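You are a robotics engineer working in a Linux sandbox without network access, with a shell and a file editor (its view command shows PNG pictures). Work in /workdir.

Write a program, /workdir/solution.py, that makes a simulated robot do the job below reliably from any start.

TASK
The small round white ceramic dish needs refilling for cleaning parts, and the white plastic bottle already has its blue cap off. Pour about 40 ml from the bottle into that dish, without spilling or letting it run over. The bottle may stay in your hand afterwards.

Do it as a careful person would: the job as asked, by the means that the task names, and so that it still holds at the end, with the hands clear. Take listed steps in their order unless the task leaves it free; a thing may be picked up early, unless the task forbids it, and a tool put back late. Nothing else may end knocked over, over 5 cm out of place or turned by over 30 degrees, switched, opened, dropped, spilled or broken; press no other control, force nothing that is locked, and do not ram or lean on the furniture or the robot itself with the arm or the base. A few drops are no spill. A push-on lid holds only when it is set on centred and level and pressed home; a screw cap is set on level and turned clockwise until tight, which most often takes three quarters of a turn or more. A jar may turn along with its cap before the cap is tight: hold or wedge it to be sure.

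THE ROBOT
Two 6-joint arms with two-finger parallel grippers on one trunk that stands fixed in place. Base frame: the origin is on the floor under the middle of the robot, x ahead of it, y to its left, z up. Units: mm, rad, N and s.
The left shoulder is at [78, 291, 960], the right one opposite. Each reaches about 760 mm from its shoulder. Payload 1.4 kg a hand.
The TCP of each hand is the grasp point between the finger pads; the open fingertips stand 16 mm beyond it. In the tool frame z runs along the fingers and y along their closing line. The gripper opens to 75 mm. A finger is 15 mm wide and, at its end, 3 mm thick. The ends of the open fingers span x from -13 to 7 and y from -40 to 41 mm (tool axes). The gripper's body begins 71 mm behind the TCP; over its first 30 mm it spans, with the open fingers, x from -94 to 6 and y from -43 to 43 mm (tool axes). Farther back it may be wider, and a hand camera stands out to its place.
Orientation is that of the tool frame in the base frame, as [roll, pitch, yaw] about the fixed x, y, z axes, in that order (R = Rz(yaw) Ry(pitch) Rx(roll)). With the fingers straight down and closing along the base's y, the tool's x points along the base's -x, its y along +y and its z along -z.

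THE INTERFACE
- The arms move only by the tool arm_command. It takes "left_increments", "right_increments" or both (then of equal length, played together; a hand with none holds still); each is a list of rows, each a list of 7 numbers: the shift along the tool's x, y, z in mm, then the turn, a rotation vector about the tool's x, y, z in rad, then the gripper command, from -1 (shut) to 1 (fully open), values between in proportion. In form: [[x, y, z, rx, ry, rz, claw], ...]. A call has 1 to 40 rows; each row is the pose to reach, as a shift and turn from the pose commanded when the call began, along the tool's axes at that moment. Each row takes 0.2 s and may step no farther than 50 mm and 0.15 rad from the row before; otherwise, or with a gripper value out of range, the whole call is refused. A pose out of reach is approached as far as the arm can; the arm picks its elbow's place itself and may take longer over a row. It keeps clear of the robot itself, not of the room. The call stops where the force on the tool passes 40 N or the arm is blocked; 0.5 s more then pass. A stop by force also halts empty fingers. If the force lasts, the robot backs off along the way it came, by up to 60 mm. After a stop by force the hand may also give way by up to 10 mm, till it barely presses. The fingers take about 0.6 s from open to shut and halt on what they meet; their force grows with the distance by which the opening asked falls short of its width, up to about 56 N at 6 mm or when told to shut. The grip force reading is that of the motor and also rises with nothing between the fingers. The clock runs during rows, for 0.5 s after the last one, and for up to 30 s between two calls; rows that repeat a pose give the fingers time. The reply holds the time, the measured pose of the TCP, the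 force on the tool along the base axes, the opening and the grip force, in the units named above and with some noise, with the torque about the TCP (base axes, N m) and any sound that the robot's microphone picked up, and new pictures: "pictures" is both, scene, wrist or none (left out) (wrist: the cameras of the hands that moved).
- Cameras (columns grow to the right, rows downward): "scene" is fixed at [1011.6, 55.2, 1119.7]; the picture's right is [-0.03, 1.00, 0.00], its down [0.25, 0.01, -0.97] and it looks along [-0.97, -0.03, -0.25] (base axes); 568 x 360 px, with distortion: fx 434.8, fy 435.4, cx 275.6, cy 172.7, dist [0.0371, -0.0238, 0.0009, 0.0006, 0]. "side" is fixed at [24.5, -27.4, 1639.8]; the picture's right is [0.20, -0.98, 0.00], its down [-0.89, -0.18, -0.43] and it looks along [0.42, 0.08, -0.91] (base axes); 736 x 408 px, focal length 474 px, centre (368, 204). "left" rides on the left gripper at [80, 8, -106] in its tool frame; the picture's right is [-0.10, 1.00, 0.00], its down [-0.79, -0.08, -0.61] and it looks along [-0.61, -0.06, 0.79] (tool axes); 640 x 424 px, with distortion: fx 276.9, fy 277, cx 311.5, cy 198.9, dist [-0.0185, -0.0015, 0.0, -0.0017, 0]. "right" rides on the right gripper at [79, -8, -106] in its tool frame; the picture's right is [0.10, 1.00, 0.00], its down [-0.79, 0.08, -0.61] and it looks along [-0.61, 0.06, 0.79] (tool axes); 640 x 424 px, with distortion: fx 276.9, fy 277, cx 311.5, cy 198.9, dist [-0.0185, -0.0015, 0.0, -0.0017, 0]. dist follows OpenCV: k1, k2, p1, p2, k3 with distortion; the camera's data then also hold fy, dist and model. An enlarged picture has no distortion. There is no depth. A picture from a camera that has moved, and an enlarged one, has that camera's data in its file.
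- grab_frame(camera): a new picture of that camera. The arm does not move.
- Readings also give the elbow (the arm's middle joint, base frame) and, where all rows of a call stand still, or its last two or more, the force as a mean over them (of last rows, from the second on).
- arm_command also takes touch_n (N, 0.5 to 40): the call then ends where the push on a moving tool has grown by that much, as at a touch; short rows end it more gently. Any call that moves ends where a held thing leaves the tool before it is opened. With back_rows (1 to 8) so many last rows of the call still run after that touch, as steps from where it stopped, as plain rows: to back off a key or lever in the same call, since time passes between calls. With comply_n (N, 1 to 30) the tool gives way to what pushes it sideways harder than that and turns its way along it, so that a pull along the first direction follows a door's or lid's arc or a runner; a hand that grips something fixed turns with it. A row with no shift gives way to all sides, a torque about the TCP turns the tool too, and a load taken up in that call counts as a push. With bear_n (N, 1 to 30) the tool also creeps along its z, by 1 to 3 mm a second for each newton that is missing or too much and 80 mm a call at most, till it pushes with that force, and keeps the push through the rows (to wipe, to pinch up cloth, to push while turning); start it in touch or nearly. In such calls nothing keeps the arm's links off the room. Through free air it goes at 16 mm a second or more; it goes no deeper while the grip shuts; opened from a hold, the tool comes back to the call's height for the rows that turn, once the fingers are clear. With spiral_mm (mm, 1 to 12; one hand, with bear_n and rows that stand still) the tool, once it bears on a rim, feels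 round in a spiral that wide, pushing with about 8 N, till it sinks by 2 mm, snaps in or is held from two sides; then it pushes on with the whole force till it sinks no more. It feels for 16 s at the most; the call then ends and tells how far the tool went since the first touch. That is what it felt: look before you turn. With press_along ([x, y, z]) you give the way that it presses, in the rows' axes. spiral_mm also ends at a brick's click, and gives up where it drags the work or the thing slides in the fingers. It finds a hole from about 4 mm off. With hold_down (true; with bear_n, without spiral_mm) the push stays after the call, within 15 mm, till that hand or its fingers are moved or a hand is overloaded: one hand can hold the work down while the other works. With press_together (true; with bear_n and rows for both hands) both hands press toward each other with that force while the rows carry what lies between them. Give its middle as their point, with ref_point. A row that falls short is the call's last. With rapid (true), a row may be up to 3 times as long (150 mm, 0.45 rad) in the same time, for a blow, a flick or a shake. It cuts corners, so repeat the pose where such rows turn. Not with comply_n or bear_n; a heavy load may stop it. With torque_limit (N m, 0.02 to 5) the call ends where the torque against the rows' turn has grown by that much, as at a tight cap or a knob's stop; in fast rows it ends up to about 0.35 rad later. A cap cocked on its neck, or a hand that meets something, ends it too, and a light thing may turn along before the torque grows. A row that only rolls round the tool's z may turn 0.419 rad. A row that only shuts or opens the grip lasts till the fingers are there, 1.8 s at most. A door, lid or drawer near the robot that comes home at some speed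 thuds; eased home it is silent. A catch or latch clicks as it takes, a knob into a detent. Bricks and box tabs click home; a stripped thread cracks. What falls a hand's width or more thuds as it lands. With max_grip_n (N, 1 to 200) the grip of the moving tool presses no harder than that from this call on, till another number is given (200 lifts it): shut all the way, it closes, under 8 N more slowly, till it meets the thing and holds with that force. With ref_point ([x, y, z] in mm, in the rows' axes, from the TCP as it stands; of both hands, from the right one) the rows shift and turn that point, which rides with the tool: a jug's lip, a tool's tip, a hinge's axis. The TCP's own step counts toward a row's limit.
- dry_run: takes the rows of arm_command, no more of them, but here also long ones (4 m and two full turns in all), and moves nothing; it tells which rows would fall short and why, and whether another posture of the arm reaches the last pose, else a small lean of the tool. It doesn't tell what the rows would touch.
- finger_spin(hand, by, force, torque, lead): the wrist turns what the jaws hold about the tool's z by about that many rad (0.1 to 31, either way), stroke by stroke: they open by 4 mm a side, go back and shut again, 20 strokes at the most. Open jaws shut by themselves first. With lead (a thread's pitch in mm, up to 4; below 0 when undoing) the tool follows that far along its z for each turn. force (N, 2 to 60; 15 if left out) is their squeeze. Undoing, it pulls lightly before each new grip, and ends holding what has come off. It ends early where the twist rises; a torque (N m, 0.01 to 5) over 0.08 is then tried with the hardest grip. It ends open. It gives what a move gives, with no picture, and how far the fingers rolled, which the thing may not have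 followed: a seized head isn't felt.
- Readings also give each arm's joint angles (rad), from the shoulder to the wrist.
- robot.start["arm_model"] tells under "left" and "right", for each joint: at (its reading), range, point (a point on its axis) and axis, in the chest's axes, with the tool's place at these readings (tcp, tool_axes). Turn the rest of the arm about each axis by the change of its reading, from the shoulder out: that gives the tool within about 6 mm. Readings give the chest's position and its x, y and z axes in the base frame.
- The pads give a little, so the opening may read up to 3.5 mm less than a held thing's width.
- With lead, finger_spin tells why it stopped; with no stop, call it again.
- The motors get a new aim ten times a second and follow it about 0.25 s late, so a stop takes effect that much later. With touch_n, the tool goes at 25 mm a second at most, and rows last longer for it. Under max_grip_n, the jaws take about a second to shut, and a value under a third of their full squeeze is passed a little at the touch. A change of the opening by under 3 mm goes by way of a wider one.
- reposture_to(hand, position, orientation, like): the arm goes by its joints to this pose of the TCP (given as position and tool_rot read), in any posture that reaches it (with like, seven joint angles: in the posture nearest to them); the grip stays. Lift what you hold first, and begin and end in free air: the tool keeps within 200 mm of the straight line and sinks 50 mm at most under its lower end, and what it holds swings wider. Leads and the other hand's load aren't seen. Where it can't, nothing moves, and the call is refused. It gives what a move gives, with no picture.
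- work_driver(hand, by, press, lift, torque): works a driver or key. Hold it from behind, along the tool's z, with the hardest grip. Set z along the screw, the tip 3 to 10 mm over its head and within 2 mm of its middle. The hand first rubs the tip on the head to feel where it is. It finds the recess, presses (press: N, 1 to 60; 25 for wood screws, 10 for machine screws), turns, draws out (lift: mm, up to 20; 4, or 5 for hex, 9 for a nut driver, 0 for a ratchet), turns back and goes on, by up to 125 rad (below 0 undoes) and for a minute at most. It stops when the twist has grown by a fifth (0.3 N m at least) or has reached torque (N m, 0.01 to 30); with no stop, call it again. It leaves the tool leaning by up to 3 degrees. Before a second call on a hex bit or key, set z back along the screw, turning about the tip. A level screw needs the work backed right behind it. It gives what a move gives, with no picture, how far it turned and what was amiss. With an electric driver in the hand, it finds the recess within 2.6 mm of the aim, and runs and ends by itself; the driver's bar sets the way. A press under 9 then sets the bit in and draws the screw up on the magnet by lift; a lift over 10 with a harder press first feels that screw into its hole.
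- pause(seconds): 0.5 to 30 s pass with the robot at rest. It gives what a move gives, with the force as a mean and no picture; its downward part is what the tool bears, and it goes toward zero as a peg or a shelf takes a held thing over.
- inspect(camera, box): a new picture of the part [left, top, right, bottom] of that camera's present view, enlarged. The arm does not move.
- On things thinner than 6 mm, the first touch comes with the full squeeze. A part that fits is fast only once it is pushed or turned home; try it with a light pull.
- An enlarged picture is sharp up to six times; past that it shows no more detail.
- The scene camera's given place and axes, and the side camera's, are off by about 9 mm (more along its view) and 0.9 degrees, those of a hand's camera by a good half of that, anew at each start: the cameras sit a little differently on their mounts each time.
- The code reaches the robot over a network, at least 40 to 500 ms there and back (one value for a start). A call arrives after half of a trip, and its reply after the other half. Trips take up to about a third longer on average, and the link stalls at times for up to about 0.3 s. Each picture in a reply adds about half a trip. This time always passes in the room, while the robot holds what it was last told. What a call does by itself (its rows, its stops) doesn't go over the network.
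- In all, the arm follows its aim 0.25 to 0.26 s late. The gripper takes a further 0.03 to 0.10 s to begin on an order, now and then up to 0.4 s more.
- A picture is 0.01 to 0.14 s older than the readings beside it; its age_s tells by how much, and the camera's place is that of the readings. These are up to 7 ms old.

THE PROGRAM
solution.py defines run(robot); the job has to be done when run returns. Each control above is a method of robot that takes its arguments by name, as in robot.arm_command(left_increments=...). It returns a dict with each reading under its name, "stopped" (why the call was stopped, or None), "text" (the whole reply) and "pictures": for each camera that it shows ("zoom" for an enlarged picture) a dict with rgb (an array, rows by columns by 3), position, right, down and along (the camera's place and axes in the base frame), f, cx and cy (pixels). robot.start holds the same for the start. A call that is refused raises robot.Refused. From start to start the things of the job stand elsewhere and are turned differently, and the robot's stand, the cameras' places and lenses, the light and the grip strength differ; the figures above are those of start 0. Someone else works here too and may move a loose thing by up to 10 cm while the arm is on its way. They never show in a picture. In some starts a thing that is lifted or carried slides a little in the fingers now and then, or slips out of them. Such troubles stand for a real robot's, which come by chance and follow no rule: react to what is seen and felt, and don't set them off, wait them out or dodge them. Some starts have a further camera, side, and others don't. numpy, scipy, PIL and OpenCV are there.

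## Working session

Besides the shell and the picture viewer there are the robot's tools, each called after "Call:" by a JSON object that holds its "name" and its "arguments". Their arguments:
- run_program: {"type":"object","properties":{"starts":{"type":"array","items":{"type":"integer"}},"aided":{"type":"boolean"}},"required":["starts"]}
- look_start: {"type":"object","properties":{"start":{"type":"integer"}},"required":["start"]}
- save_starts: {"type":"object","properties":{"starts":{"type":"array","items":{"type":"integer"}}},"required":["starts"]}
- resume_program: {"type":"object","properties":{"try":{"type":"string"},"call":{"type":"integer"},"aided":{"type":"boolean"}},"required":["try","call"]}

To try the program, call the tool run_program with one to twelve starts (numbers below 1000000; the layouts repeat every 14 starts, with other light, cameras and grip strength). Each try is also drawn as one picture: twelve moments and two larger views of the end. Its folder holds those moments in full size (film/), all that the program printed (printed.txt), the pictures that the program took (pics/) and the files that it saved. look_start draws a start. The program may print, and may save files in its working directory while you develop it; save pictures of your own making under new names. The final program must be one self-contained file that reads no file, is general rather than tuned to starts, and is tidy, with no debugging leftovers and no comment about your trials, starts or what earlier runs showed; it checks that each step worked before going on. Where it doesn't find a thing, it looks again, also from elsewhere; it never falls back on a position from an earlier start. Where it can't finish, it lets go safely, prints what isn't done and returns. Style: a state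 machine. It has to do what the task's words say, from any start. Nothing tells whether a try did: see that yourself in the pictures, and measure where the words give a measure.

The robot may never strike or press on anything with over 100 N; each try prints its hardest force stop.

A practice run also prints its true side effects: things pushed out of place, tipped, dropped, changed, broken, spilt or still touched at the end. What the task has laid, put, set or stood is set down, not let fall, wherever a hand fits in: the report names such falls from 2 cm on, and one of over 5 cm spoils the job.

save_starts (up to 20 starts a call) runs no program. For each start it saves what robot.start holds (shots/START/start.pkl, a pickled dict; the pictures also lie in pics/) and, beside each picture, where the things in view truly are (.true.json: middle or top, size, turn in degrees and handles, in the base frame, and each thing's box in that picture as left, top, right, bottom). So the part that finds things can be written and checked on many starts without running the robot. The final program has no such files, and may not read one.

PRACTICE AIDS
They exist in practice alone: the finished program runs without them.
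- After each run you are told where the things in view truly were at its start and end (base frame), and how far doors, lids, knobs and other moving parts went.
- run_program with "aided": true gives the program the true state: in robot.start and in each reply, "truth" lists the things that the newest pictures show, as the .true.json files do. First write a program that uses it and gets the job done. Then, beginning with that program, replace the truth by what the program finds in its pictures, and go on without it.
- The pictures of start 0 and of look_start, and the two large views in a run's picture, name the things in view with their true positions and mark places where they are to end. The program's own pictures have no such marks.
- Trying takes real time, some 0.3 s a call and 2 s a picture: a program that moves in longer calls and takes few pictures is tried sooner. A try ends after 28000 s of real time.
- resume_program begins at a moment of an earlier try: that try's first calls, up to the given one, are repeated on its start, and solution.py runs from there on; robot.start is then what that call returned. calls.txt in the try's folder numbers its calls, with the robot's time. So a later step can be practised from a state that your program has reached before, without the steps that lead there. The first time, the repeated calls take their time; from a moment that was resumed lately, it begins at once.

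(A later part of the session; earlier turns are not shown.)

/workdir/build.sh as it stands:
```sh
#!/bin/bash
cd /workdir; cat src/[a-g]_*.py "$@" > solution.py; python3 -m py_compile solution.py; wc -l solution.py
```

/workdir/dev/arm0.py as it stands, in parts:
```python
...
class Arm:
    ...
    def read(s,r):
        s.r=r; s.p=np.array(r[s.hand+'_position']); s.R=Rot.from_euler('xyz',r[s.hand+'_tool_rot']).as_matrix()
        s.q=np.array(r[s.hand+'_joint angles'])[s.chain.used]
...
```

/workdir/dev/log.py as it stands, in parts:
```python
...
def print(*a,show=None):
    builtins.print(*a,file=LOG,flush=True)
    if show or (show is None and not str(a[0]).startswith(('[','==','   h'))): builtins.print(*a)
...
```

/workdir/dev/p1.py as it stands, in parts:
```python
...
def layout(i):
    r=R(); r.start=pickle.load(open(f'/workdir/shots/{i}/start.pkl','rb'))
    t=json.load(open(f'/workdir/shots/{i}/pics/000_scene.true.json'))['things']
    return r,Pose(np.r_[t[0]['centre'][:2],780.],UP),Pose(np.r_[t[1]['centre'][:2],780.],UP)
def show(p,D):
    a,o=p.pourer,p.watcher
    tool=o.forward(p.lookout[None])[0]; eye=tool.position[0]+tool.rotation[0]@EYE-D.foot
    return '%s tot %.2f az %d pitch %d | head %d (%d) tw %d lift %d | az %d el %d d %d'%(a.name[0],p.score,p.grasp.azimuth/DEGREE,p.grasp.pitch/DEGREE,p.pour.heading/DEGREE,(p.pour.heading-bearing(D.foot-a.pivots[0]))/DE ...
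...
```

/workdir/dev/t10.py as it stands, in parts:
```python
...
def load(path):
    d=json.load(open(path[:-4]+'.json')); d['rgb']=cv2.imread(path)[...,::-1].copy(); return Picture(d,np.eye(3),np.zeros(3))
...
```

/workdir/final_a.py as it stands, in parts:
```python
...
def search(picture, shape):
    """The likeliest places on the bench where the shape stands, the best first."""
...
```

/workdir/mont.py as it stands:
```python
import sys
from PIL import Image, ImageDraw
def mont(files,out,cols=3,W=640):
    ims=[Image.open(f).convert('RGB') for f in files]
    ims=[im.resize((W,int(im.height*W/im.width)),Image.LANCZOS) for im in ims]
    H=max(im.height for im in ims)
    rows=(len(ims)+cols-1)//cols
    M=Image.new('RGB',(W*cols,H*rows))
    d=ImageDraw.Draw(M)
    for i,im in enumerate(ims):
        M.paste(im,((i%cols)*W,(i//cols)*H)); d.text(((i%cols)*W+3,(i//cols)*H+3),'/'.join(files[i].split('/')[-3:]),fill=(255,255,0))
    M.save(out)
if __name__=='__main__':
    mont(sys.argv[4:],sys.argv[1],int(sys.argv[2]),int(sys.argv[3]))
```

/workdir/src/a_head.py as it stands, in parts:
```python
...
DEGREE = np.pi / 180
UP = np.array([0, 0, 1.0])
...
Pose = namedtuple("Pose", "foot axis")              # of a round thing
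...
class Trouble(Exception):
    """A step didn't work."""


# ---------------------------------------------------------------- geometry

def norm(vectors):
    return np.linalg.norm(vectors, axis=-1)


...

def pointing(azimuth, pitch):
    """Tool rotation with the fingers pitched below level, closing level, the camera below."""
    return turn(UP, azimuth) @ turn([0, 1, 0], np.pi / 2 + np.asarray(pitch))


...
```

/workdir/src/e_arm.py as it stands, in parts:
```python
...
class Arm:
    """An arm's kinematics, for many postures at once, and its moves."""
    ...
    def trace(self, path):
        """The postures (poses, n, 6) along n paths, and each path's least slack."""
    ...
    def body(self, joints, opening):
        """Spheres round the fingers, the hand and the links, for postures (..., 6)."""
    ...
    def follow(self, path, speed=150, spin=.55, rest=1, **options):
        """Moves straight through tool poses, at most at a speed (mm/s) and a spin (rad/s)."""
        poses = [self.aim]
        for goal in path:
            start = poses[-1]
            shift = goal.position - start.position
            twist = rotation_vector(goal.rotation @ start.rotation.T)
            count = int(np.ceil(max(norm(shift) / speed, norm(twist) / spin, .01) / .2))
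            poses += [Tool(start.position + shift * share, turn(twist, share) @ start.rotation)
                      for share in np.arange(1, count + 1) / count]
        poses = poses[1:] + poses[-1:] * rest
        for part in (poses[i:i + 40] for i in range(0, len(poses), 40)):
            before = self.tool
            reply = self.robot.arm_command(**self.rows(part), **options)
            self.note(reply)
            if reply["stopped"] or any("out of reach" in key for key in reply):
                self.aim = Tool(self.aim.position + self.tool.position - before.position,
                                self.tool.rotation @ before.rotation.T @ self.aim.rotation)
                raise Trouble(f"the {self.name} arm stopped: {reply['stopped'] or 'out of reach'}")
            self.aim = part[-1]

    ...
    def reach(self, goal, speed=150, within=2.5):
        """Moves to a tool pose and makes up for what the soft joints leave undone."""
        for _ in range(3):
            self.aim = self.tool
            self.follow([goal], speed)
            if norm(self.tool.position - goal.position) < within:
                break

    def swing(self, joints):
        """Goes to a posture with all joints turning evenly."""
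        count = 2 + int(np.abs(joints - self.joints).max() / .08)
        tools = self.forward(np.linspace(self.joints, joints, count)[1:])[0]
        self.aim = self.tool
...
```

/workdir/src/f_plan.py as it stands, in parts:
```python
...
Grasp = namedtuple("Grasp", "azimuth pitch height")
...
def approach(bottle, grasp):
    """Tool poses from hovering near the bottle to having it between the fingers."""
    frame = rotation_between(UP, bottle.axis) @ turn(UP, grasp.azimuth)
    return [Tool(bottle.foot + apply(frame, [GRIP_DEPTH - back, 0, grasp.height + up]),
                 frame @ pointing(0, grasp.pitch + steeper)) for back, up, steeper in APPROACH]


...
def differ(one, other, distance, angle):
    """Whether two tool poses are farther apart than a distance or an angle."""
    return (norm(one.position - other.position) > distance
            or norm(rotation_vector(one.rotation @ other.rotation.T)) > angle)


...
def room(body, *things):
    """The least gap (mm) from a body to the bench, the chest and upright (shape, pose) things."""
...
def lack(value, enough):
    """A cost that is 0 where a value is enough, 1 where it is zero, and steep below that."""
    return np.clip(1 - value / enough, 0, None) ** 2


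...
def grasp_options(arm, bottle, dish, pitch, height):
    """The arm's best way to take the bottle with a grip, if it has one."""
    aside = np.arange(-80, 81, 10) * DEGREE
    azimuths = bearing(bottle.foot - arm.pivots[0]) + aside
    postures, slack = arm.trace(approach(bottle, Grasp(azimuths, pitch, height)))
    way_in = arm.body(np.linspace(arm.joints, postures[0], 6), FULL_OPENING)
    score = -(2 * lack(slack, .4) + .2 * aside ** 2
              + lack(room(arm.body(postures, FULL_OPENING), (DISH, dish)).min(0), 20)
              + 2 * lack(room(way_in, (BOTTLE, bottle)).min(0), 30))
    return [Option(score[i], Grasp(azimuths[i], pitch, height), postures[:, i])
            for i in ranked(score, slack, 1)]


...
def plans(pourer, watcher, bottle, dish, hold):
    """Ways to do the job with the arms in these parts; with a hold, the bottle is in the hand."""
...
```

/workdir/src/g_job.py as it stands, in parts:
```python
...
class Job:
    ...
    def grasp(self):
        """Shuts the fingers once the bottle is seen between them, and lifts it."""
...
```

View /tmp/a.png

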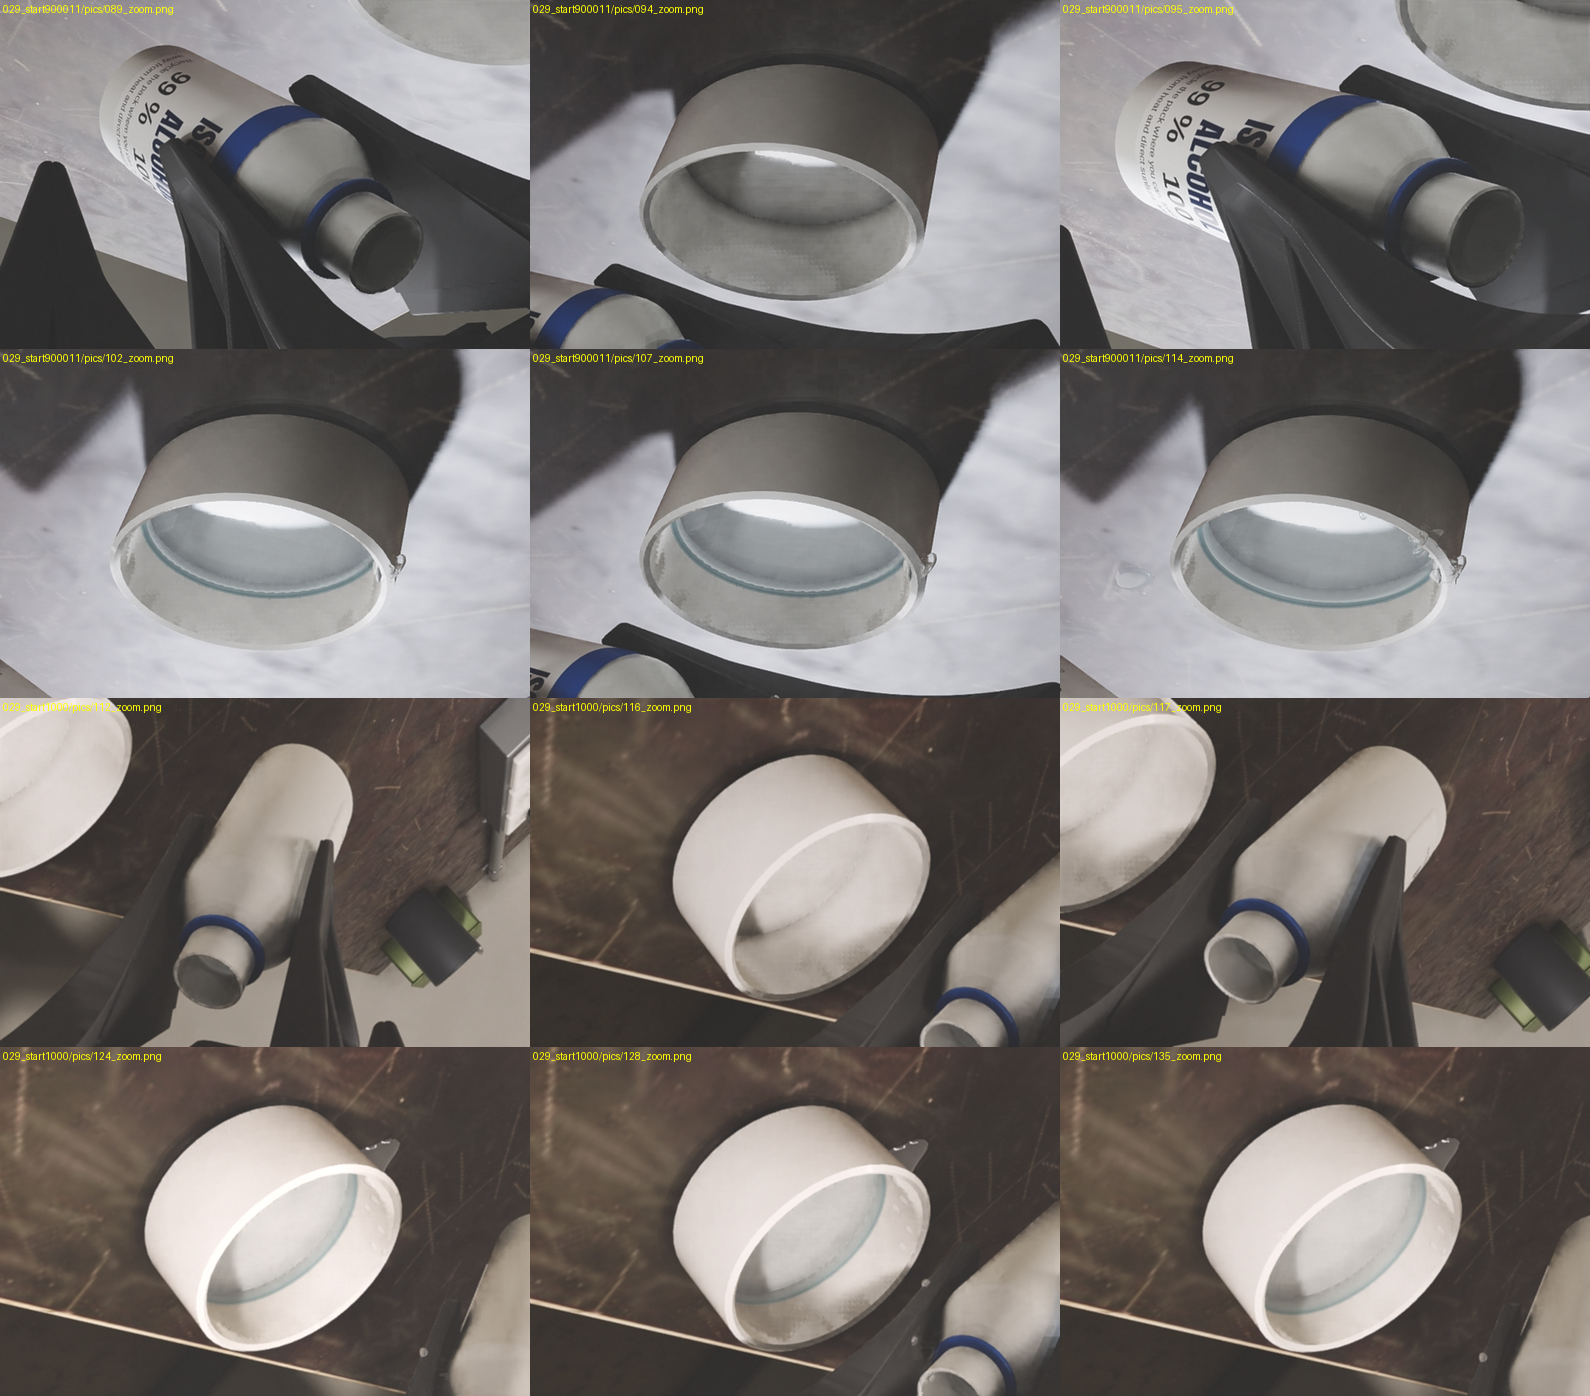

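```bash
cd /workdir; cat dev/log.py; cat dev/summ.py; head -32 runs/029_start1000/calls.txt; cat dev/p3.py | head -60
```

```text
# ======== DEV ========
import time,json,pickle,builtins
LOG=open('log.txt','w')
def print(*a,show=None):
    builtins.print(*a,file=LOG,flush=True)
    if show or (show is None and not str(a[0]).startswith(('[','==','   h'))): builtins.print(*a)
np.set_printoptions(suppress=True,precision=1,linewidth=220)
class Spy:
    def __init__(s,robot): s.r=robot; s.start=robot.start; s.truth={}; s.n=0; s.time=0; s.eat(robot.start)
    def eat(s,r):
        for t in r.get('truth') or []: s.truth[t['name']]=t
        s.time=r.get('time',s.time); s.last=r
    def __getattr__(s,k):
        if k=='Refused': return s.r.Refused
        def call(**kw):
            r=getattr(s.r,k)(**kw); s.n+=1; s.eat(r)
            for key in r:
                if 'out of reach' in key or 'fall short' in key: print('   SHORT',key,r[key],r.get('left_joint angles'),r.get('right_joint angles'))
            return r
        return call
def tr(name):
    t=SPY.truth.get(name)
    return '' if not t else f"{[int(v) for v in t['centre']]} {t.get('tilt')}"
def overlay(pic,shape,pose,name):
    im=pic.rgb.astype(np.uint8)[...,::-1].copy()
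    for u in pic.project(shape.outline(pose,pic.eye,3)[0]): cv2.circle(im,tuple(int(x) for x in np.round(u*16)),16,(0,0,255),-1,cv2.LINE_AA,4)
    cv2.imwrite(name,im)
_fit=fit
def fit(pic,shape,pose):
    fit.pic=pic; return _fit(pic,shape,pose)
_measure=Camera.measure
def measure(s,shape,guess,*a,**k):
    t=time.process_time(); fit.pic=None
    res=_measure(s,shape,guess,*a,**k); pose,q,_=res
    print(f'[{SPY.n} {SPY.time:.0f}s] {s.name} {shape.name} q={q:.2f} mid',shape.middle(pose),'d',shape.middle(pose)-shape.middle(guess),'tilt %.1f dax %.1f'%(tilt_of(pose)/DEGREE,np.arccos(min(1,pose.axis@guess.axis))/DEGREE),'|',tr({'dish':'cleaning dish','bottle':'alcohol bottle'}[shape.name]))
    if fit.pic is not None: overlay(fit.pic,shape,pose,f'o{SPY.n:03d}.jpg')
    return res
Camera.measure=measure
def logged(name):
    f=getattr(Job,name)
    def g(s,*a,**k):
        print(f'== {name} [{SPY.n} {SPY.time:.0f}s]'); r=f(s,*a,**k)
        if name=='choose':
            p=s.plan; print('[ plan',p.pourer.name,'%.2f'%p.score,'grasp',p.grasp and np.degrees(p.grasp[:2]),'pour',np.degrees(p.pour[:2]),round(p.pour.lift,1),p.lookout)
        if name=='gauge': print('[  GAUGE %.1f ml'%s.poured,[0,s.gauged],'at %.1f'%((s.dose_tilt or 0)/DEGREE))
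        if name=='check_hold': print('   hold',s.hold.position,np.degrees(rotation_vector(s.hold.rotation@pointing(0,0).T)),s.plan.pourer.opening)
        return r
    g.__name__=name; setattr(Job,name,g)
_cal=Camera.calibrate
def cal(s,*a):
    _cal(s,*a); print('[ mount',s.name,s.mount)
Camera.calibrate=cal
for n in ['look','choose','watch','reach','grasp','check_hold','carry','align','pour','gauge','finish','recover','set_down','withdraw']:
    if hasattr(Job,n): logged(n)
_tip=Job.tip
def tip(s,tilt,lift,spin=.4,rest=1):
    _tip(s,tilt,lift,spin,rest)
    if rest==20:
        a=s.plan.pourer; aim=a.aim; a.take_bearings(); b=held_bottle(a.aim,s.hold); d=a.aim.position-aim.position; a.aim=aim
        print('[ DOSE asked %.1f read %.1f'%(tilt/DEGREE,tilt_of(b)/DEGREE),d,'mis',a.misreading[0],a.misreading[1]/DEGREE,'mid',BOTTLE.middle(b))
Job.tip=tip
def run(robot):
    global SPY
    SPY=Spy(robot); job=Job(SPY); job.run()
    if 'after' in globals(): after(job)
import sys,re,glob
for d in sorted(glob.glob(f'/workdir/runs/{sys.argv[1]}_start*'),key=lambda d:int(d.split('start')[1])):
    L=open(d+'/log.txt').read().splitlines(); pl=[l for l in L if l.startswith('[ plan')]
    p=pl[-1].split()[2] if pl else ''; w={'left':'right','right':'left','':''}[p]
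    q=lambda c,n:[float(m[1]) for l in L if (m:=re.search(f'{c} {n} q=([\\d.]+)',l))]
    f=lambda v:'%.2f-%.2f'%(min(v),max(v)) if v else '-'
    print(d.split('/')[-1],re.sub(r'\s+',' ',pl[-1][7:].split('] ')[0]+'] '+pl[-1].split('] ')[1]+']') if pl else '','| own',f(q(p,'bottle')),'watch',f(q(w,'bottle')),'dish',f(q(w,'dish')),'|',' '.join(re.sub(r'.*GAUGE ([\d.]+) ml \[([\d.]+).* at ',r'\1(\2)@',l) for l in L if 'GAUGE' in l),'read',*[l.split()[5] for l in L if 'DOSE' in l])
1 0.9 s grab_frame
2 5.1 s grab_frame
3 7.9 s grab_frame
4 9.1 s inspect
5 9.9 s grab_frame
6 11.2 s inspect
7 40.5 s arm_command
8 40.7 s grab_frame
9 41.3 s inspect
10 45.0 s arm_command
11 45.2 s grab_frame
12 45.7 s inspect
13 48.8 s arm_command
14 49.9 s arm_command
15 51.0 s arm_command
16 51.1 s grab_frame
17 51.6 s inspect
18 53.5 s arm_command
19 54.6 s arm_command
20 55.7 s arm_command
21 55.8 s grab_frame
22 56.1 s inspect
23 57.7 s arm_command
24 59.8 s arm_command
25 61.6 s arm_command
26 65.5 s arm_command
27 72.3 s arm_command
28 72.5 s grab_frame
29 73.6 s inspect
30 74.4 s grab_frame
31 75.6 s inspect
32 101.6 s arm_command
exec(open('/workdir/dev/p1.py').read().split("if __name__")[0])
from multiprocessing import Pool
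def one(i):
    rng=np.random.default_rng(i); r,_,_=layout(i%20)
    while 1:
        b=rng.uniform([300,-150],[620,250]); d=rng.uniform([340,-260],[620,150])
        if 95<norm(b-d)<290: break
    B,D=Pose(np.r_[b,780],UP),Pose(np.r_[d,780],UP)
    arms=[Arm(r,'left'),Arm(r,'right')]
    P=[p for a in (arms,arms[::-1]) for p in plans(*a,B,D,None)]
    if not P: return f'{i} {b.round()} {d.round()} None'
    p=max(P,key=lambda p:p.score); a,o=p.pourer,p.watcher
    tool=o.forward(p.lookout[None])[0]; eye=tool.position[0]+tool.rotation[0]@EYE; axes=tool.rotation[0]@EYE_AXES
    q,s=a.trace([pouring(D,Pour(*[np.array([v]) for v in p.pour]),p.hold,*st) for st in STAGES])
    g=Grasp(np.array([p.grasp.azimuth]),*p.grasp[1:]); qg,sg=a.trace(approach(B,g))
    out=[]
    for st in (RESTING,READY):
        t=pouring(D,p.pour,p.hold,*st); bo=held_bottle(t,p.hold)
        pts=HeldBottle(t,bo).outline(bo,eye,2)[0]; al=len(BOTTLE.outline(bo,eye,2)[0]); x,y,z=((pts-eye)@axes).T
        m=np.minimum.reduce([1.12*z-np.abs(x),y+.72*z,np.abs(x)-.2*z-y])
        out.append('%.2f/%d'%(len(pts)/al,m.min()))
    gap=gap_between(o.body(p.lookout[None],0),a.body(np.vstack([q[:,0],qg[:,0]]),75))[0]
    return f'{i} {b.round()} {d.round()} '+show(p,D).split('[')[0]+' | vis/margin '+' '.join(out)+' slack %.2f %.2f gap %d room %d'%(sg[0],s[0],gap,room(a.body(qg,75),(DISH,D)).min())
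with Pool(2) as P: print('\n'.join(P.map(one,range(40))))
```

```bash
cd /workdir; python3 - <<'E'
import json,glob,pickle
for s in range(14):
    t=json.load(open(sorted(glob.glob(f'shots/{s}/**/*scene*.true.json',recursive=True))[0]))
    things=t if isinstance(t,list) else t.get('things',t)
    out=[]
    for th in things:
        n=th.get('name')
        if n in('alcohol bottle','cleaning dish'): out.append((n,th.get('middle') or th.get('top')))
    print(s,out)
E
```

```text
0 [('alcohol bottle', None), ('cleaning dish', None)]
1 [('alcohol bottle', None), ('cleaning dish', None)]
2 [('alcohol bottle', None), ('cleaning dish', None)]
3 [('alcohol bottle', None), ('cleaning dish', None)]
4 [('alcohol bottle', None), ('cleaning dish', None)]
5 [('alcohol bottle', None), ('cleaning dish', None)]
6 [('alcohol bottle', None), ('cleaning dish', None)]
7 [('alcohol bottle', None), ('cleaning dish', None)]
8 [('alcohol bottle', None), ('cleaning dish', None)]
9 [('alcohol bottle', None), ('cleaning dish', None)]
10 [('alcohol bottle', None), ('cleaning dish', None)]
11 [('alcohol bottle', None), ('cleaning dish', None)]
12 [('alcohol bottle', None), ('cleaning dish', None)]
13 [('alcohol bottle', None), ('cleaning dish', None)]
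```

```bash
cd /workdir; cat dev/p1.py | head -50; cat dev/lib.py | head -40; cat dev/fault.py
```

```text
import pickle,json,time,sys,glob
exec(''.join(open(f).read() for f in sorted(glob.glob('/workdir/src/[a-f]_*.py'))))
np.set_printoptions(suppress=True,precision=2,linewidth=220)
class R: pass
def layout(i):
    r=R(); r.start=pickle.load(open(f'/workdir/shots/{i}/start.pkl','rb'))
    t=json.load(open(f'/workdir/shots/{i}/pics/000_scene.true.json'))['things']
    return r,Pose(np.r_[t[0]['centre'][:2],780.],UP),Pose(np.r_[t[1]['centre'][:2],780.],UP)
def show(p,D):
    a,o=p.pourer,p.watcher
    tool=o.forward(p.lookout[None])[0]; eye=tool.position[0]+tool.rotation[0]@EYE-D.foot
    return '%s tot %.2f az %d pitch %d | head %d (%d) tw %d lift %d | az %d el %d d %d'%(a.name[0],p.score,p.grasp.azimuth/DEGREE,p.grasp.pitch/DEGREE,p.pour.heading/DEGREE,(p.pour.heading-bearing(D.foot-a.pivots[0]))/DEGREE,p.pour.twist/DEGREE,p.pour.lift,(bearing(eye)-p.pour.heading)/DEGREE,np.arcsin(unit(eye-UP*35)[2])/DEGREE,norm(eye))+str(p.lookout)
if __name__=='__main__':
  for i in range(14):
    r,B,D=layout(i); arms=[Arm(r,'left'),Arm(r,'right')]
    for a,o in (arms,arms[::-1]):
        t=time.time(); P=list(plans(a,o,B,D,None))
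        print(i,show(max(P,key=lambda p:p.score),D) if P else None,'%.1f'%(time.time()-t))
import pickle,json,time,sys,glob
exec(''.join(open(f).read() for f in sorted(glob.glob('/workdir/src/[a-f]_*.py'))))
np.set_printoptions(suppress=True,precision=2,linewidth=220)
def load(path):
    d=json.load(open(path[:-4]+'.json')); d['rgb']=cv2.imread(path)[...,::-1].copy(); return Picture(d,np.eye(3),np.zeros(3))


# ======== FAULTS (software only) ========
def inject(name, when):
    f=getattr(Job,name); count=[0]
    def g(s,*a,**k):
        count[0]+=1
        if when(s,count[0]): raise Trouble('injected %d'%count[0])
        return f(s,*a,**k)
    g.__name__=name; setattr(Job,name,g)
```

```bash
cd /workdir; ./build.sh dev/log.py
```

```text
1168 solution.py
```

Call:
{"name": "run_program", "arguments": {"starts": [1000,900010]}}

```text
start 1000: the program ran to its end; ended at 356 s after 142 calls; force stops 0; side effects: none; picture: runs/030_start1000/film.png
truly, at the start (base frame, mm): alcohol bottle middle [692.0, -28.0, 841.0], turned -62.0 degrees; cleaning dish middle [605.0, 30.0, 794.0], turned 166.0 degrees
truly, at the end (base frame, mm): alcohol bottle middle [630.0, 99.0, 898.0], turned -110.0 degrees; cleaning dish middle [605.0, 30.0, 794.0], turned 166.0 degrees; alcohol bottle cap middle [650.0, 220.0, 787.0], turned 90.0 degrees; orange left-turning propeller middle [876.0, 100.0, 783.0], turned -171.0 degrees; orange right-turning propeller middle [861.0, -42.0, 783.0], turned -134.0 degrees; spare battery connector middle [913.0, -153.0, 784.0], turned 131.0 degrees; battery lead middle [926.0, -211.0, 790.0]; battery lead middle [934.0, -211.0, 790.0]; purple battery plug middle [939.0, -150.0, 784.0], turned 96.0 degrees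; green left-turning propeller middle [965.0, 9.0, 783.0], turned 152.0 degrees; white parts tray middle [1026.0, 224.0, 797.0], turned 92.0 degrees; battery checker middle [1045.0, -218.0, 793.0], turned 90.0 degrees; green right-turning propeller middle [1047.0, -87.0, 783.0], turned 115.0 degrees; transmitter model wheel middle [1077.0, 79.0, 847.0], turned to -0.0 degrees (shut 0.0, open 360.0)
truly, parts that move: arm switch turns from -16 (shut) to 16 (open) degrees: -16 at the start, -16 to -16 on the way, -16 at the end; transmitter model wheel turns from 0 (shut) to 360 (open) degrees: -0 at the start, -0 to -0 on the way, -0 at the end; beeper switch turns from -16 (shut) to 16 (open) degrees: -16 at the start, -16 to -16 on the way, -16 at the end
   SHORT right hand out of reach, approached as far as the arm can row 3 (row 3: the arm is stretched; short by 5.0 mm and 0.0 rad) [0.105, 0.834, 0.0, 1.059, 0.581, 0.627, -1.651] [0.403, 1.412, 0.0, 0.33, 0.52, 1.569, -0.042]
Trouble in step reach: the right arm stopped: out of reach.
   SHORT right hand out of reach, approached as far as the arm can row 7 (row 7: the arm is stretched; short by 10.0 mm and 0.0 rad) [0.105, 0.834, 0.0, 1.059, 0.581, 0.627, -1.653] [0.403, 1.178, 0.0, 0.311, 0.738, 1.567, -0.042]
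   SHORT right hand out of reach, approached as far as the arm can row 3 (row 3: the arm is stretched; short by 5.0 mm and 0.0 rad) [0.099, 0.812, 0.0, 1.096, 0.557, 0.623, -1.644] [0.398, 1.422, 0.0, 0.312, 0.531, 1.564, -0.038]
Trouble in step reach: the right arm stopped: out of reach.
   SHORT right hand out of reach, approached as far as the arm can row 7 (row 7: the arm is stretched; short by 10.0 mm and 0.0 rad) [0.099, 0.812, 0.0, 1.096, 0.557, 0.623, -1.646] [0.4, 1.194, 0.0, 0.278, 0.745, 1.564, -0.04]
   SHORT right hand out of reach, approached as far as the arm can row 3 (row 3: the arm is stretched; short by 5.0 mm and 0.0 rad) [0.099, 0.812, 0.0, 1.089, 0.567, 0.627, -1.658] [0.405, 1.421, 0.0, 0.318, 0.529, 1.571, -0.042]
Trouble in step reach: the right arm stopped: out of reach.
   SHORT right hand out of reach, approached as far as the arm can row 7 (row 7: the arm is stretched; short by 10.0 mm and 0.0 rad) [0.099, 0.813, 0.0, 1.089, 0.567, 0.627, -1.658] [0.407, 1.18, 0.0, 0.316, 0.731, 1.571, -0.042]
   SHORT left hand out of reach, approached as far as the arm can row 11 (row 11: the arm is stretched; short by 5.0 mm and 0.052 rad) [0.173, 1.265, 0.0, 0.295, 0.745, 0.723, -0.646] [0.129, 0.679, 0.0, 1.18, 0.298, 0.763, -1.276]
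Trouble in step carry: the left arm stopped: out of reach.
Done: the dish holds about 43 ml.

start 900010: the program ran to its end; ended at 152 s after 81 calls; force stops 0; side effects: none; picture: runs/030_start900010/film.png
truly, at the start (base frame, mm): alcohol bottle middle [692.0, -28.0, 841.0], turned -62.0 degrees; cleaning dish middle [605.0, 30.0, 794.0], turned 166.0 degrees
truly, at the end (base frame, mm): alcohol bottle middle [641.0, -33.0, 895.0], turned -26.0 degrees; cleaning dish middle [605.0, 30.0, 794.0], turned 166.0 degrees; alcohol bottle cap middle [650.0, 220.0, 787.0], turned 90.0 degrees; orange right-turning propeller middle [861.0, -42.0, 783.0], turned -134.0 degrees; capacitor middle [871.0, -151.0, 790.0], turned -170.0 degrees; orange left-turning propeller middle [876.0, 100.0, 783.0], turned -171.0 degrees; spare battery connector middle [913.0, -153.0, 784.0], turned 131.0 degrees; purple battery plug middle [939.0, -150.0, 784.0], turned 96.0 degrees; battery lead middle [926.0, -211.0, 790.0]; purple standoff middle [955.0, -154.0, 783.0], turned 90.0 degrees; green left-turning propeller middle [965.0, 9.0, 783.0], turned 152.0 degrees; battery lead middle [934.0, -211.0, 790.0]; purple flight battery middle [920.0, -295.0, 795.0], turned -92.0 degrees; white parts tray middle [1026.0, 224.0, 797.0], turned 92.0 degrees; green right-turning propeller middle [1047.0, -87.0, 783.0], turned 115.0 degrees; arm switch middle [1074.0, 21.0, 854.0], turned to -16.0 degrees (shut -16.0, open 16.0)
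truly, parts that move: arm switch turns from -16 (shut) to 16 (open) degrees: -16 at the start, -16 to -16 on the way, -16 at the end
Trouble in step align: the left camera doesn't show the bottle where it should be.
Done: the dish holds about 41 ml.
```

```bash
cd /workdir; cut -c1-170 runs/030_start1000/log.txt | grep -v "^==" | head -24; echo ...; cut -c1-170 runs/030_start1000/log.txt | grep -E "plan|GAUGE|DOSE"; echo; cut -c1-170 runs/030_start900010/log.txt | sed -n 8,62p
```

```text
[ mount left [-4.7 -1.8  2.3]
[ mount right [-3.1  3.7 -1.8]
[4 0s] scene dish q=0.69 mid [589.5  39.  784.1] d [-8.  16.5 -9.9] tilt 0.6 dax 0.6 | 
[6 0s] scene bottle q=0.74 mid [675.8 -17.5 832.5] d [-9.2 15.  -8.8] tilt 2.1 dax 2.1 | 
[ plan right -1.65 grasp [24.4 30. ] pour [122.6 -60. ] 14.5 [ 0.1  0.8  1.1  0.6  0.6 -1.7]
[9 36s] left dish q=0.93 mid [620.2  27.3 797. ] d [ 30.6 -11.7   3. ] tilt 5.5 dax 5.5 | 
[12 41s] right bottle q=0.84 mid [693.5 -35.3 828.2] d [ 16.6 -15.9 -13.1] tilt 4.2 dax 4.2 | 
[16 45s] right bottle q=0.63 mid [699.8 -30.7 829.5] d [6.2 4.6 1.3] tilt 8.7 dax 4.5 | 
[19 48s] right bottle q=0.60 mid [699.5 -27.4 833.5] d [-0.3  3.3  4. ] tilt 8.3 dax 0.4 | 
   SHORT right hand out of reach, approached as far as the arm can row 3 (row 3: the arm is stretched; short by 5.0 mm and 0.0 rad) [0.105, 0.834, 0.0, 1.059, 0.581, 0.62
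Trouble in step reach: the right arm stopped: out of reach.
   SHORT right hand out of reach, approached as far as the arm can row 7 (row 7: the arm is stretched; short by 10.0 mm and 0.0 rad) [0.105, 0.834, 0.0, 1.059, 0.581, 0.6
[26 65s] scene dish q=0.69 mid [589.4  39.2 784. ] d [ -8.1  16.7 -10. ] tilt 0.6 dax 0.6 | 
[28 65s] scene bottle q=0.75 mid [675.8 -17.4 832.5] d [-9.2 15.1 -8.8] tilt 2.1 dax 2.1 | 
[ plan right -1.65 grasp [24.5 30. ] pour [122.6 -60. ] 14.5 [ 0.1  0.8  1.1  0.6  0.6 -1.7]
[31 105s] left dish q=0.95 mid [620.6  27.6 796.8] d [ 31.1 -11.4   2.8] tilt 5.5 dax 5.5 | 
[34 109s] right bottle q=0.84 mid [693.9 -35.5 828.1] d [ 17.  -16.2 -13.2] tilt 4.1 dax 4.1 | 
[38 114s] right bottle q=0.67 mid [700.1 -31.1 829.5] d [6.2 4.5 1.4] tilt 9.0 dax 4.9 | 
[41 117s] right bottle q=0.61 mid [700.  -28.8 833.5] d [-0.1  2.2  4. ] tilt 8.2 dax 0.8 | 
   SHORT right hand out of reach, approached as far as the arm can row 3 (row 3: the arm is stretched; short by 5.0 mm and 0.0 rad) [0.099, 0.812, 0.0, 1.096, 0.557, 0.62
Trouble in step reach: the right arm stopped: out of reach.
   SHORT right hand out of reach, approached as far as the arm can row 7 (row 7: the arm is stretched; short by 10.0 mm and 0.0 rad) [0.099, 0.812, 0.0, 1.096, 0.557, 0.6
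[48 134s] scene dish q=0.69 mid [589.3  39.2 784. ] d [ -8.2  16.7 -10. ] tilt 0.6 dax 0.6 | 
[50 134s] scene bottle q=0.75 mid [675.8 -17.5 832.5] d [-9.2 15.  -8.8] tilt 2.1 dax 2.1 | 
...
[ plan right -1.65 grasp [24.4 30. ] pour [122.6 -60. ] 14.5 [ 0.1  0.8  1.1  0.6  0.6 -1.7]
[ plan right -1.65 grasp [24.5 30. ] pour [122.6 -60. ] 14.5 [ 0.1  0.8  1.1  0.6  0.6 -1.7]
[ plan right -1.65 grasp [24.5 30. ] pour [122.6 -60. ] 14.5 [ 0.1  0.8  1.1  0.6  0.6 -1.7]
[ plan left -2.46 grasp [-7.4 23. ] pour [-131.3   60. ] 11.5 [ 0.1  0.7  1.2  0.3  0.8 -1.3]
[ plan left -1.73 grasp None pour [-115.8   60. ] 12.9 [ 0.1  0.8  1.1  0.4  0.8 -1.3]
[ DOSE asked 87.1 read 87.0 [ 1.1  0.4 -1.1] mis [ 13.1  12.4 -16.8] [-0.5  1.4  2.1] mid [638.6  81.9 851.6]
[  GAUGE 30.2 ml [0, True] at 87.1
[ DOSE asked 89.1 read 89.2 [ 0.4 -0.1 -1.8] mis [ 13.1  12.4 -16.8] [-0.5  1.4  2.1] mid [637.6  81.6 853. ]
[  GAUGE 42.8 ml [0, True] at 89.1

== watch [6 0s]
[9 35s] left dish q=0.89 mid [620.   25.8 803.9] d [12.2  6.5  9.9] tilt 5.3 dax 5.3 | 
== reach [9 35s]
[12 40s] right bottle q=0.88 mid [693.  -35.6 826.4] d [ -3.1  -0.2 -14.9] tilt 4.3 dax 4.3 | 
[16 44s] right bottle q=0.73 mid [701.7 -29.1 826.8] d [8.7 6.5 0.4] tilt 2.6 dax 1.8 | 
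[19 48s] right bottle q=0.65 mid [701.  -27.4 829.1] d [-0.7  1.7  2.3] tilt 1.6 dax 1.3 | 
== grasp [21 51s]
[22 51s] right bottle q=0.68 mid [701.9 -26.5 832. ] d [1.  0.8 2.8] tilt 2.6 dax 1.3 | 
== check_hold [25 58s]
[26 58s] right bottle q=0.63 mid [698.4 -27.3 876. ] d [-0.6 -0.7 -0.1] tilt 4.2 dax 0.6 | 
   hold [ 2.  -0.4 72.9] [ 0.  21.4  0. ] 43.0
== carry [26 58s]
[28 58s] left dish q=0.90 mid [606.3  24.  794.2] d [-0.  -0.2  0.2] tilt 0.0 dax 0.0 | 
[32 63s] left dish q=0.89 mid [606.3  23.9 794.1] d [ 0.  -0.1 -0.1] tilt 0.0 dax 0.0 | 
== align [32 63s]
== check_hold [33 70s]
[34 70s] right bottle q=0.61 mid [636.3 -27.9 894.3] d [-0.3 -0.7  0.8] tilt 58.6 dax 0.7 | 
   hold [ 2.  -0.4 72.9] [ 0.  21.4  0. ] 43.0
[36 70s] left dish q=0.89 mid [606.3  23.9 794.2] d [0. 0. 0.] tilt 0.0 dax 0.0 | 
[37 70s] left bottle q=0.63 mid [629.3 -34.8 901.8] d [-5.6 -9.5 20.3] tilt 56.6 dax 3.7 | 
[38 70s] left bottle q=0.58 mid [629.1 -34.8 901.5] d [-5.8 -9.5 20. ] tilt 56.6 dax 3.7 | 
Trouble in step align: the left camera doesn't show the bottle where it should be.
== recover [38 70s]
== look [39 80s]
[41 80s] left dish q=0.89 mid [606.3  23.8 794.2] d [1.3 1.3 0.2] tilt 0.0 dax 0.0 | 
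== choose [41 80s]
[ plan right -1.51 grasp None pour [120.7 -60. ] 10.9 [ 0.2  0.6  1.5 -0.   0.9 -1.2]
== watch [41 80s]
[44 99s] left dish q=0.88 mid [620.3  26.7 803.4] d [14.1  3.   9.4] tilt 5.4 dax 5.4 | 
== carry [44 99s]
[46 99s] left dish q=0.89 mid [606.5  24.9 794. ] d [-0.1 -0.1  0. ] tilt 0.0 dax 0.0 | 
[49 102s] left dish q=0.88 mid [606.5  24.9 794. ] d [ 0. -0. -0.] tilt 0.0 dax 0.0 | 
== align [49 102s]
== check_hold [50 107s]
[51 107s] right bottle q=0.67 mid [637.3 -26.8 873.8] d [-0.4 -0.4  0.5] tilt 57.7 dax 0.6 | 
   hold [ 2.  -0.4 72.9] [ 0.  21.4  0. ] 42.9
[53 107s] left dish q=0.86 mid [606.7  24.8 794.3] d [ 0.2 -0.1  0.3] tilt 0.0 dax 0.0 | 
[54 107s] left bottle q=0.85 mid [630.8 -32.7 881.3] d [-4.7 -8.6 -0.1] tilt 55.7 dax 3.2 | 
== check_hold [55 110s]
[56 110s] right bottle q=0.69 mid [640.1 -16.8 854.1] d [-0.1 -0.7  0.6] tilt 66.9 dax 0.6 | 
   hold [ 2.  -0.4 72.9] [ 0.  21.4  0. ] 43.0
[58 110s] left dish q=0.91 mid [606.6  24.7 794.2] d [-0.1 -0.1 -0.1] tilt 0.0 dax 0.0 | 
[59 110s] left bottle q=0.78 mid [633.4 -22.3 860.6] d [ 0.   0.1 -0.8] tilt 64.9 dax 0.5 | 
== check_hold [60 114s]
[61 114s] right bottle q=0.65 mid [644.  -16.  839.5] d [-0.4  0.1  0.8] tilt 74.4 dax 1.0 | 
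   hold [ 2.4 -0.  72.5] [ 0.4 20.5  0.1] 43.0
[63 114s] left dish q=0.92 mid [606.4  24.7 794.1] d [-0.2  0.  -0.1] tilt 0.1 dax 0.1 | 
[64 114s] left bottle q=0.84 mid [637.  -23.9 845.2] d [-0.2 -1.5 -1.9] tilt 72.3 dax 0.7 | 
== pour [64 114s]
[ DOSE asked 87.1 read 87.1 [-0.6  0.9 -4.5] mis [-7.  -6.6  6.7] [2.4 0.3 1.9] mid [633.7 -21.5 846.5]
== gauge [67 126s]
[70 129s] left dish q=0.90 mid [606.5  24.3 793.9] d [ 0.1 -0.4 -0.2] tilt 0.0 dax 0.0 | 
[  GAUGE 27.4 ml [0, True] at 87.1
== pour [70 129s]
== check_hold [71 132s]
```

```bash
cd /workdir; python3 mont.py /tmp/a.png 3 530 runs/030_start1000/o012.jpg runs/030_start1000/o016.jpg runs/030_start1000/o019.jpg runs/030_start900010/o012.jpg runs/030_start900010/o016.jpg runs/030_start900010/o019.jpg runs/030_start900010/o022.jpg runs/030_start900010/o037.jpg runs/030_start900010/o054.jpg
```

```text
(no output)
```

View /tmp/a.png

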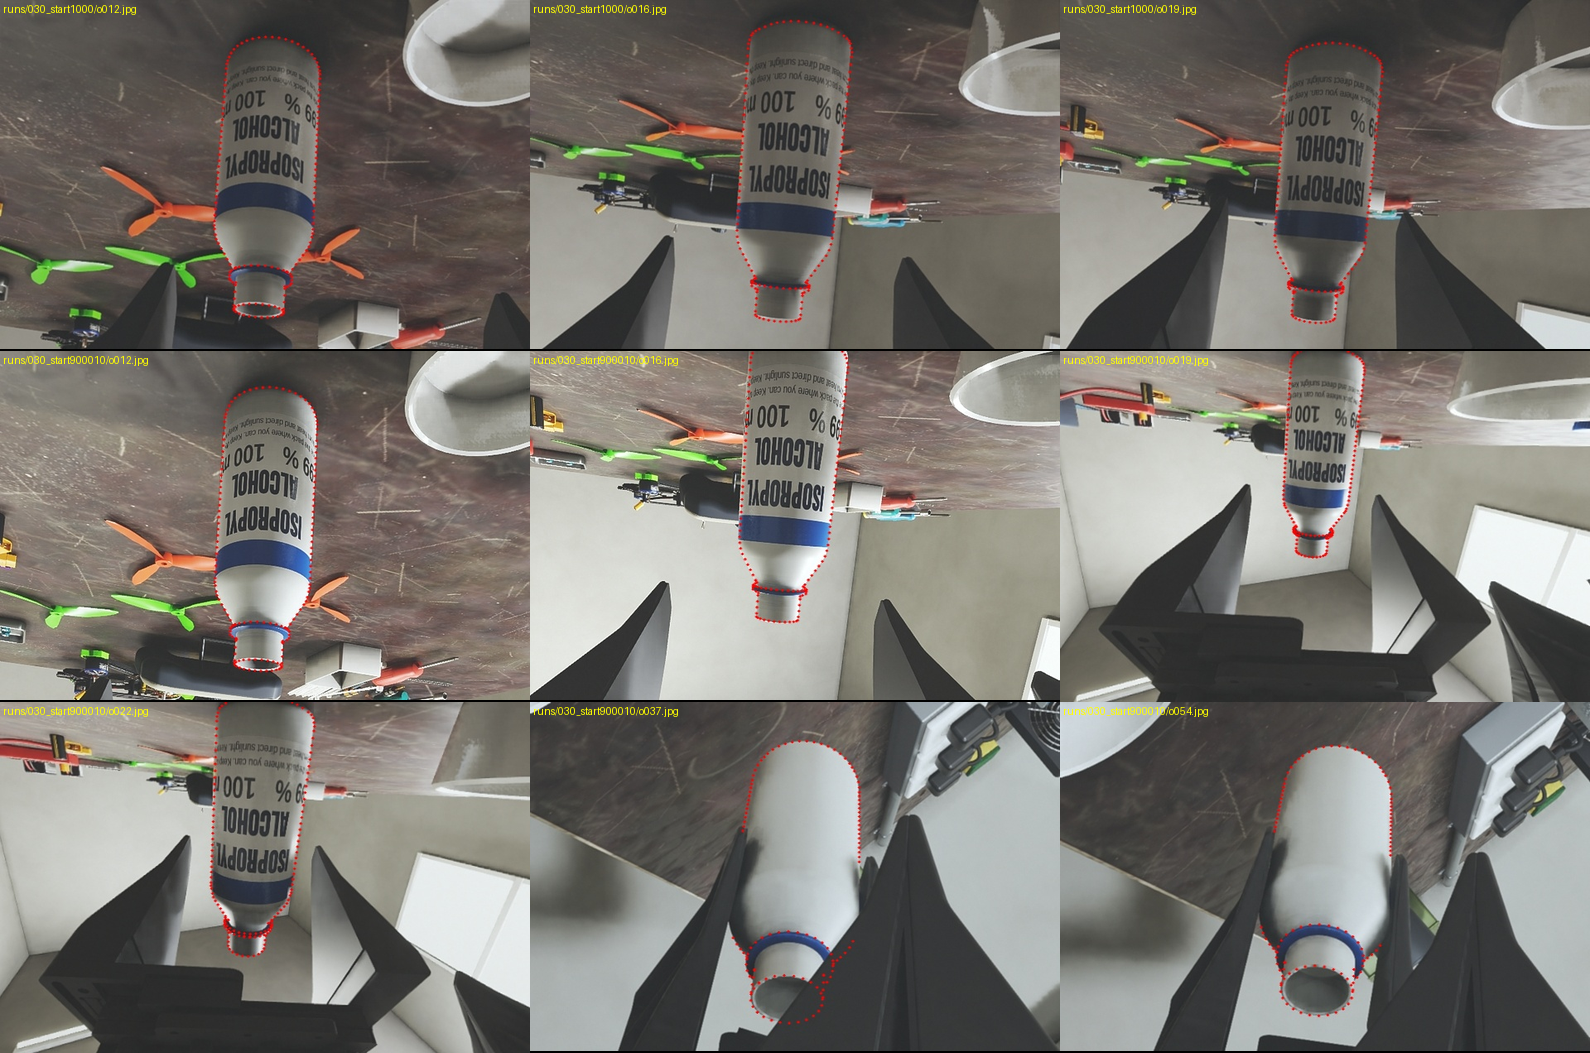

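```bash
cd /workdir; cat > dev/p4.py <<'E'
exec(open('/workdir/dev/p1.py').read().split("if __name__")[0])
for i in range(14):
    r,B,D=layout(i); print(i,B.foot[:2],D.foot[:2],end=' | ')
    print([int(norm((B.foot-Arm(r,n).pivots[0])[:2])) for n in('left','right')])
r,B,D=layout(6); arms=[Arm(r,'left'),Arm(r,'right')]
a=arms[1]
for pitch,h in [(30,68),(23,76),(20,80),(17,82)]:
    out=[]
    for dist in range(640,740,10):
        az=.4; foot=np.r_[a.pivots[0,:2]+dist*np.array([np.cos(az),np.sin(az)]),780]
        q,s=a.trace(approach(Pose(foot,UP),Grasp(np.array([az]),pitch*DEGREE,h)))
        out.append('%d:%.2f'%(dist,q[-1,0,2]))
    print(pitch,h,*out,'room %.0f'%room(a.body(q[-1],75)).min())
for dx in (-16,0,10):
  Bx=Pose(B.foot+[dx,0,0],UP)
  for a,o in (arms,arms[::-1]):
    P=list(plans(a,o,Bx,D,None))
    for pitch in (30,23):
        Q=[p for p in P if abs(p.grasp.pitch/DEGREE-pitch)<1]
        print(dx,pitch,show(max(Q,key=lambda p:p.score),D) if Q else None)
E
python3 dev/p4.py
```

```text
0 [325.  30.] [492.  45.] | [378, 423]
1 [500.  27.] [408. -65.] | [517, 548]
2 [477.  68.] [504. -58.] | [477, 555]
3 [473. 233.] [431.  92.] | [418, 674]
4 [475.  56.] [461. -67.] | [481, 546]
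5 [318. 108.] [ 429. -127.] | [321, 482]
6 [692. -28.] [605.  30.] | [712, 687]
7 [395.  59.] [460. -60.] | [412, 490]
8 [363. -67.] [ 372. -213.] | [475, 382]
9 [437. -72.] [ 420. -224.] | [529, 440]
10 [512.  82.] [ 483. -110.] | [501, 591]
11 [474.   8.] [ 477. -130.] | [506, 515]
12 [444. -17.] [ 457. -147.] | [497, 477]
13 [429.  76.] [ 421. -194.] | [431, 526]
30 68 640:1.35 650:1.28 660:1.20 670:1.11 680:1.01 690:0.90 700:0.77 710:0.60 720:0.21 730:0.03 room -236
23 76 640:1.49 650:1.42 660:1.35 670:1.27 680:1.19 690:1.10 700:1.00 710:0.89 720:0.76 730:0.58 room 2
20 80 640:1.53 650:1.47 660:1.40 670:1.33 680:1.25 690:1.17 700:1.08 710:0.97 720:0.86 730:0.71 room -1
17 82 640:1.58 650:1.51 660:1.45 670:1.38 680:1.30 690:1.22 700:1.14 710:1.04 720:0.94 730:0.81 room -6
-16 30 l tot -3.14 az -18 pitch 29 | head -116 (-90) tw 59 lift 14 | az 35 el 30 d 376[ 0.11  0.74  1.13  0.33  0.77 -1.3 ]
-16 23 l tot -2.58 az -18 pitch 23 | head -116 (-90) tw 59 lift 11 | az 35 el 30 d 376[ 0.11  0.74  1.13  0.33  0.77 -1.3 ]
-16 30 r tot -1.96 az 23 pitch 29 | head 121 (90) tw -59 lift 14 | az -50 el 30 d 292[ 0.12  0.93  0.9   0.62  0.62 -1.64]
-16 23 r tot -1.90 az 23 pitch 23 | head 121 (90) tw -59 lift 11 | az -50 el 30 d 292[ 0.12  0.93  0.9   0.62  0.62 -1.64]
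0 30 None
0 23 l tot -3.62 az -7 pitch 23 | head -116 (-90) tw 59 lift 11 | az 35 el 30 d 376[ 0.11  0.74  1.13  0.33  0.77 -1.3 ]
0 30 r tot -2.23 az 23 pitch 29 | head 121 (90) tw -59 lift 14 | az -50 el 30 d 292[ 0.12  0.93  0.9   0.62  0.62 -1.64]
0 23 r tot -1.90 az 23 pitch 23 | head 121 (90) tw -59 lift 11 | az -50 el 30 d 292[ 0.12  0.93  0.9   0.62  0.62 -1.64]
10 30 None
10 23 l tot -5.03 az -27 pitch 23 | head -116 (-90) tw 59 lift 11 | az 35 el 30 d 376[ 0.11  0.74  1.13  0.33  0.77 -1.3 ]
10 30 r tot -2.65 az 22 pitch 29 | head 121 (90) tw -59 lift 14 | az -50 el 30 d 292[ 0.12  0.93  0.9   0.62  0.62 -1.64]
10 23 r tot -1.94 az 22 pitch 23 | head 121 (90) tw -59 lift 11 | az -50 el 30 d 292[ 0.12  0.93  0.9   0.62  0.62 -1.64]
```

```bash
cd /workdir; rm -rf src_v3; cp -r src src_v3; python3 dev/p1.py > /tmp/plans_old.txt
python3 - <<'E'
import re
def sub(path,old,new):
    s=open(path).read(); assert s.count(old)==1,(path,old,s.count(old)); open(path,'w').write(s.replace(old,new))
sub('src/a_head.py','''    """A step didn't work."""
''','''    """A step didn't work."""


class OutOfReach(Trouble):
    """An arm has gone only as far as it can stretch."""
''')
sub('src/e_arm.py','''                raise Trouble(f"the {self.name} arm stopped: {reply['stopped'] or 'out of reach'}")
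''','''                if reply["stopped"]:
                    raise Trouble(f"the {self.name} arm stopped: {reply['stopped']}")
                raise OutOfReach(f"the {self.name} arm fell short")
''')
sub('src/e_arm.py','''        """Moves to a tool pose and makes up for what the soft joints leave undone."""
        for _ in range(3):
            self.aim = self.tool
            self.follow([goal], speed)
            if norm(self.tool.position - goal.position) < within:
                break
''','''        """Moves to a tool pose and makes up for what the soft joints leave undone.
        At full stretch it is enough to come near."""
        for _ in range(3):
            self.aim = self.tool
            with suppress(OutOfReach):
                self.follow([goal], speed)
            if not differ(self.tool, goal, within, .15):
                break
        if differ(self.tool, goal, 20, .15):
            raise Trouble(f"the {self.name} arm has not got to its goal")
''')
s=open('src/f_plan.py').read()
m=re.search(r'def differ\(.*?\n\n\n',s,re.S); block=m[0]; open('src/f_plan.py','w').write(s.replace(block,''))
sub('src/a_head.py','def pointing(',block+'def pointing(')
sub('src/f_plan.py','score = -(2 * lack(slack, .4) + .2 * aside ** 2','score = -(2 * lack(slack, .6) + .2 * aside ** 2')
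E
python3 dev/p1.py > /tmp/plans_new.txt; paste -d'\n' <(cut -d'[' -f1 /tmp/plans_old.txt) <(cut -d'[' -f1 /tmp/plans_new.txt | sed 's/^/    -> /') | awk 'NR%2==1{a=$0} NR%2==0{print a; print $0}' | cut -c1-90
```

```text
Still running in the background as job /tmp/bash_jobs.1000/8623482a664f (pid 5873).
```

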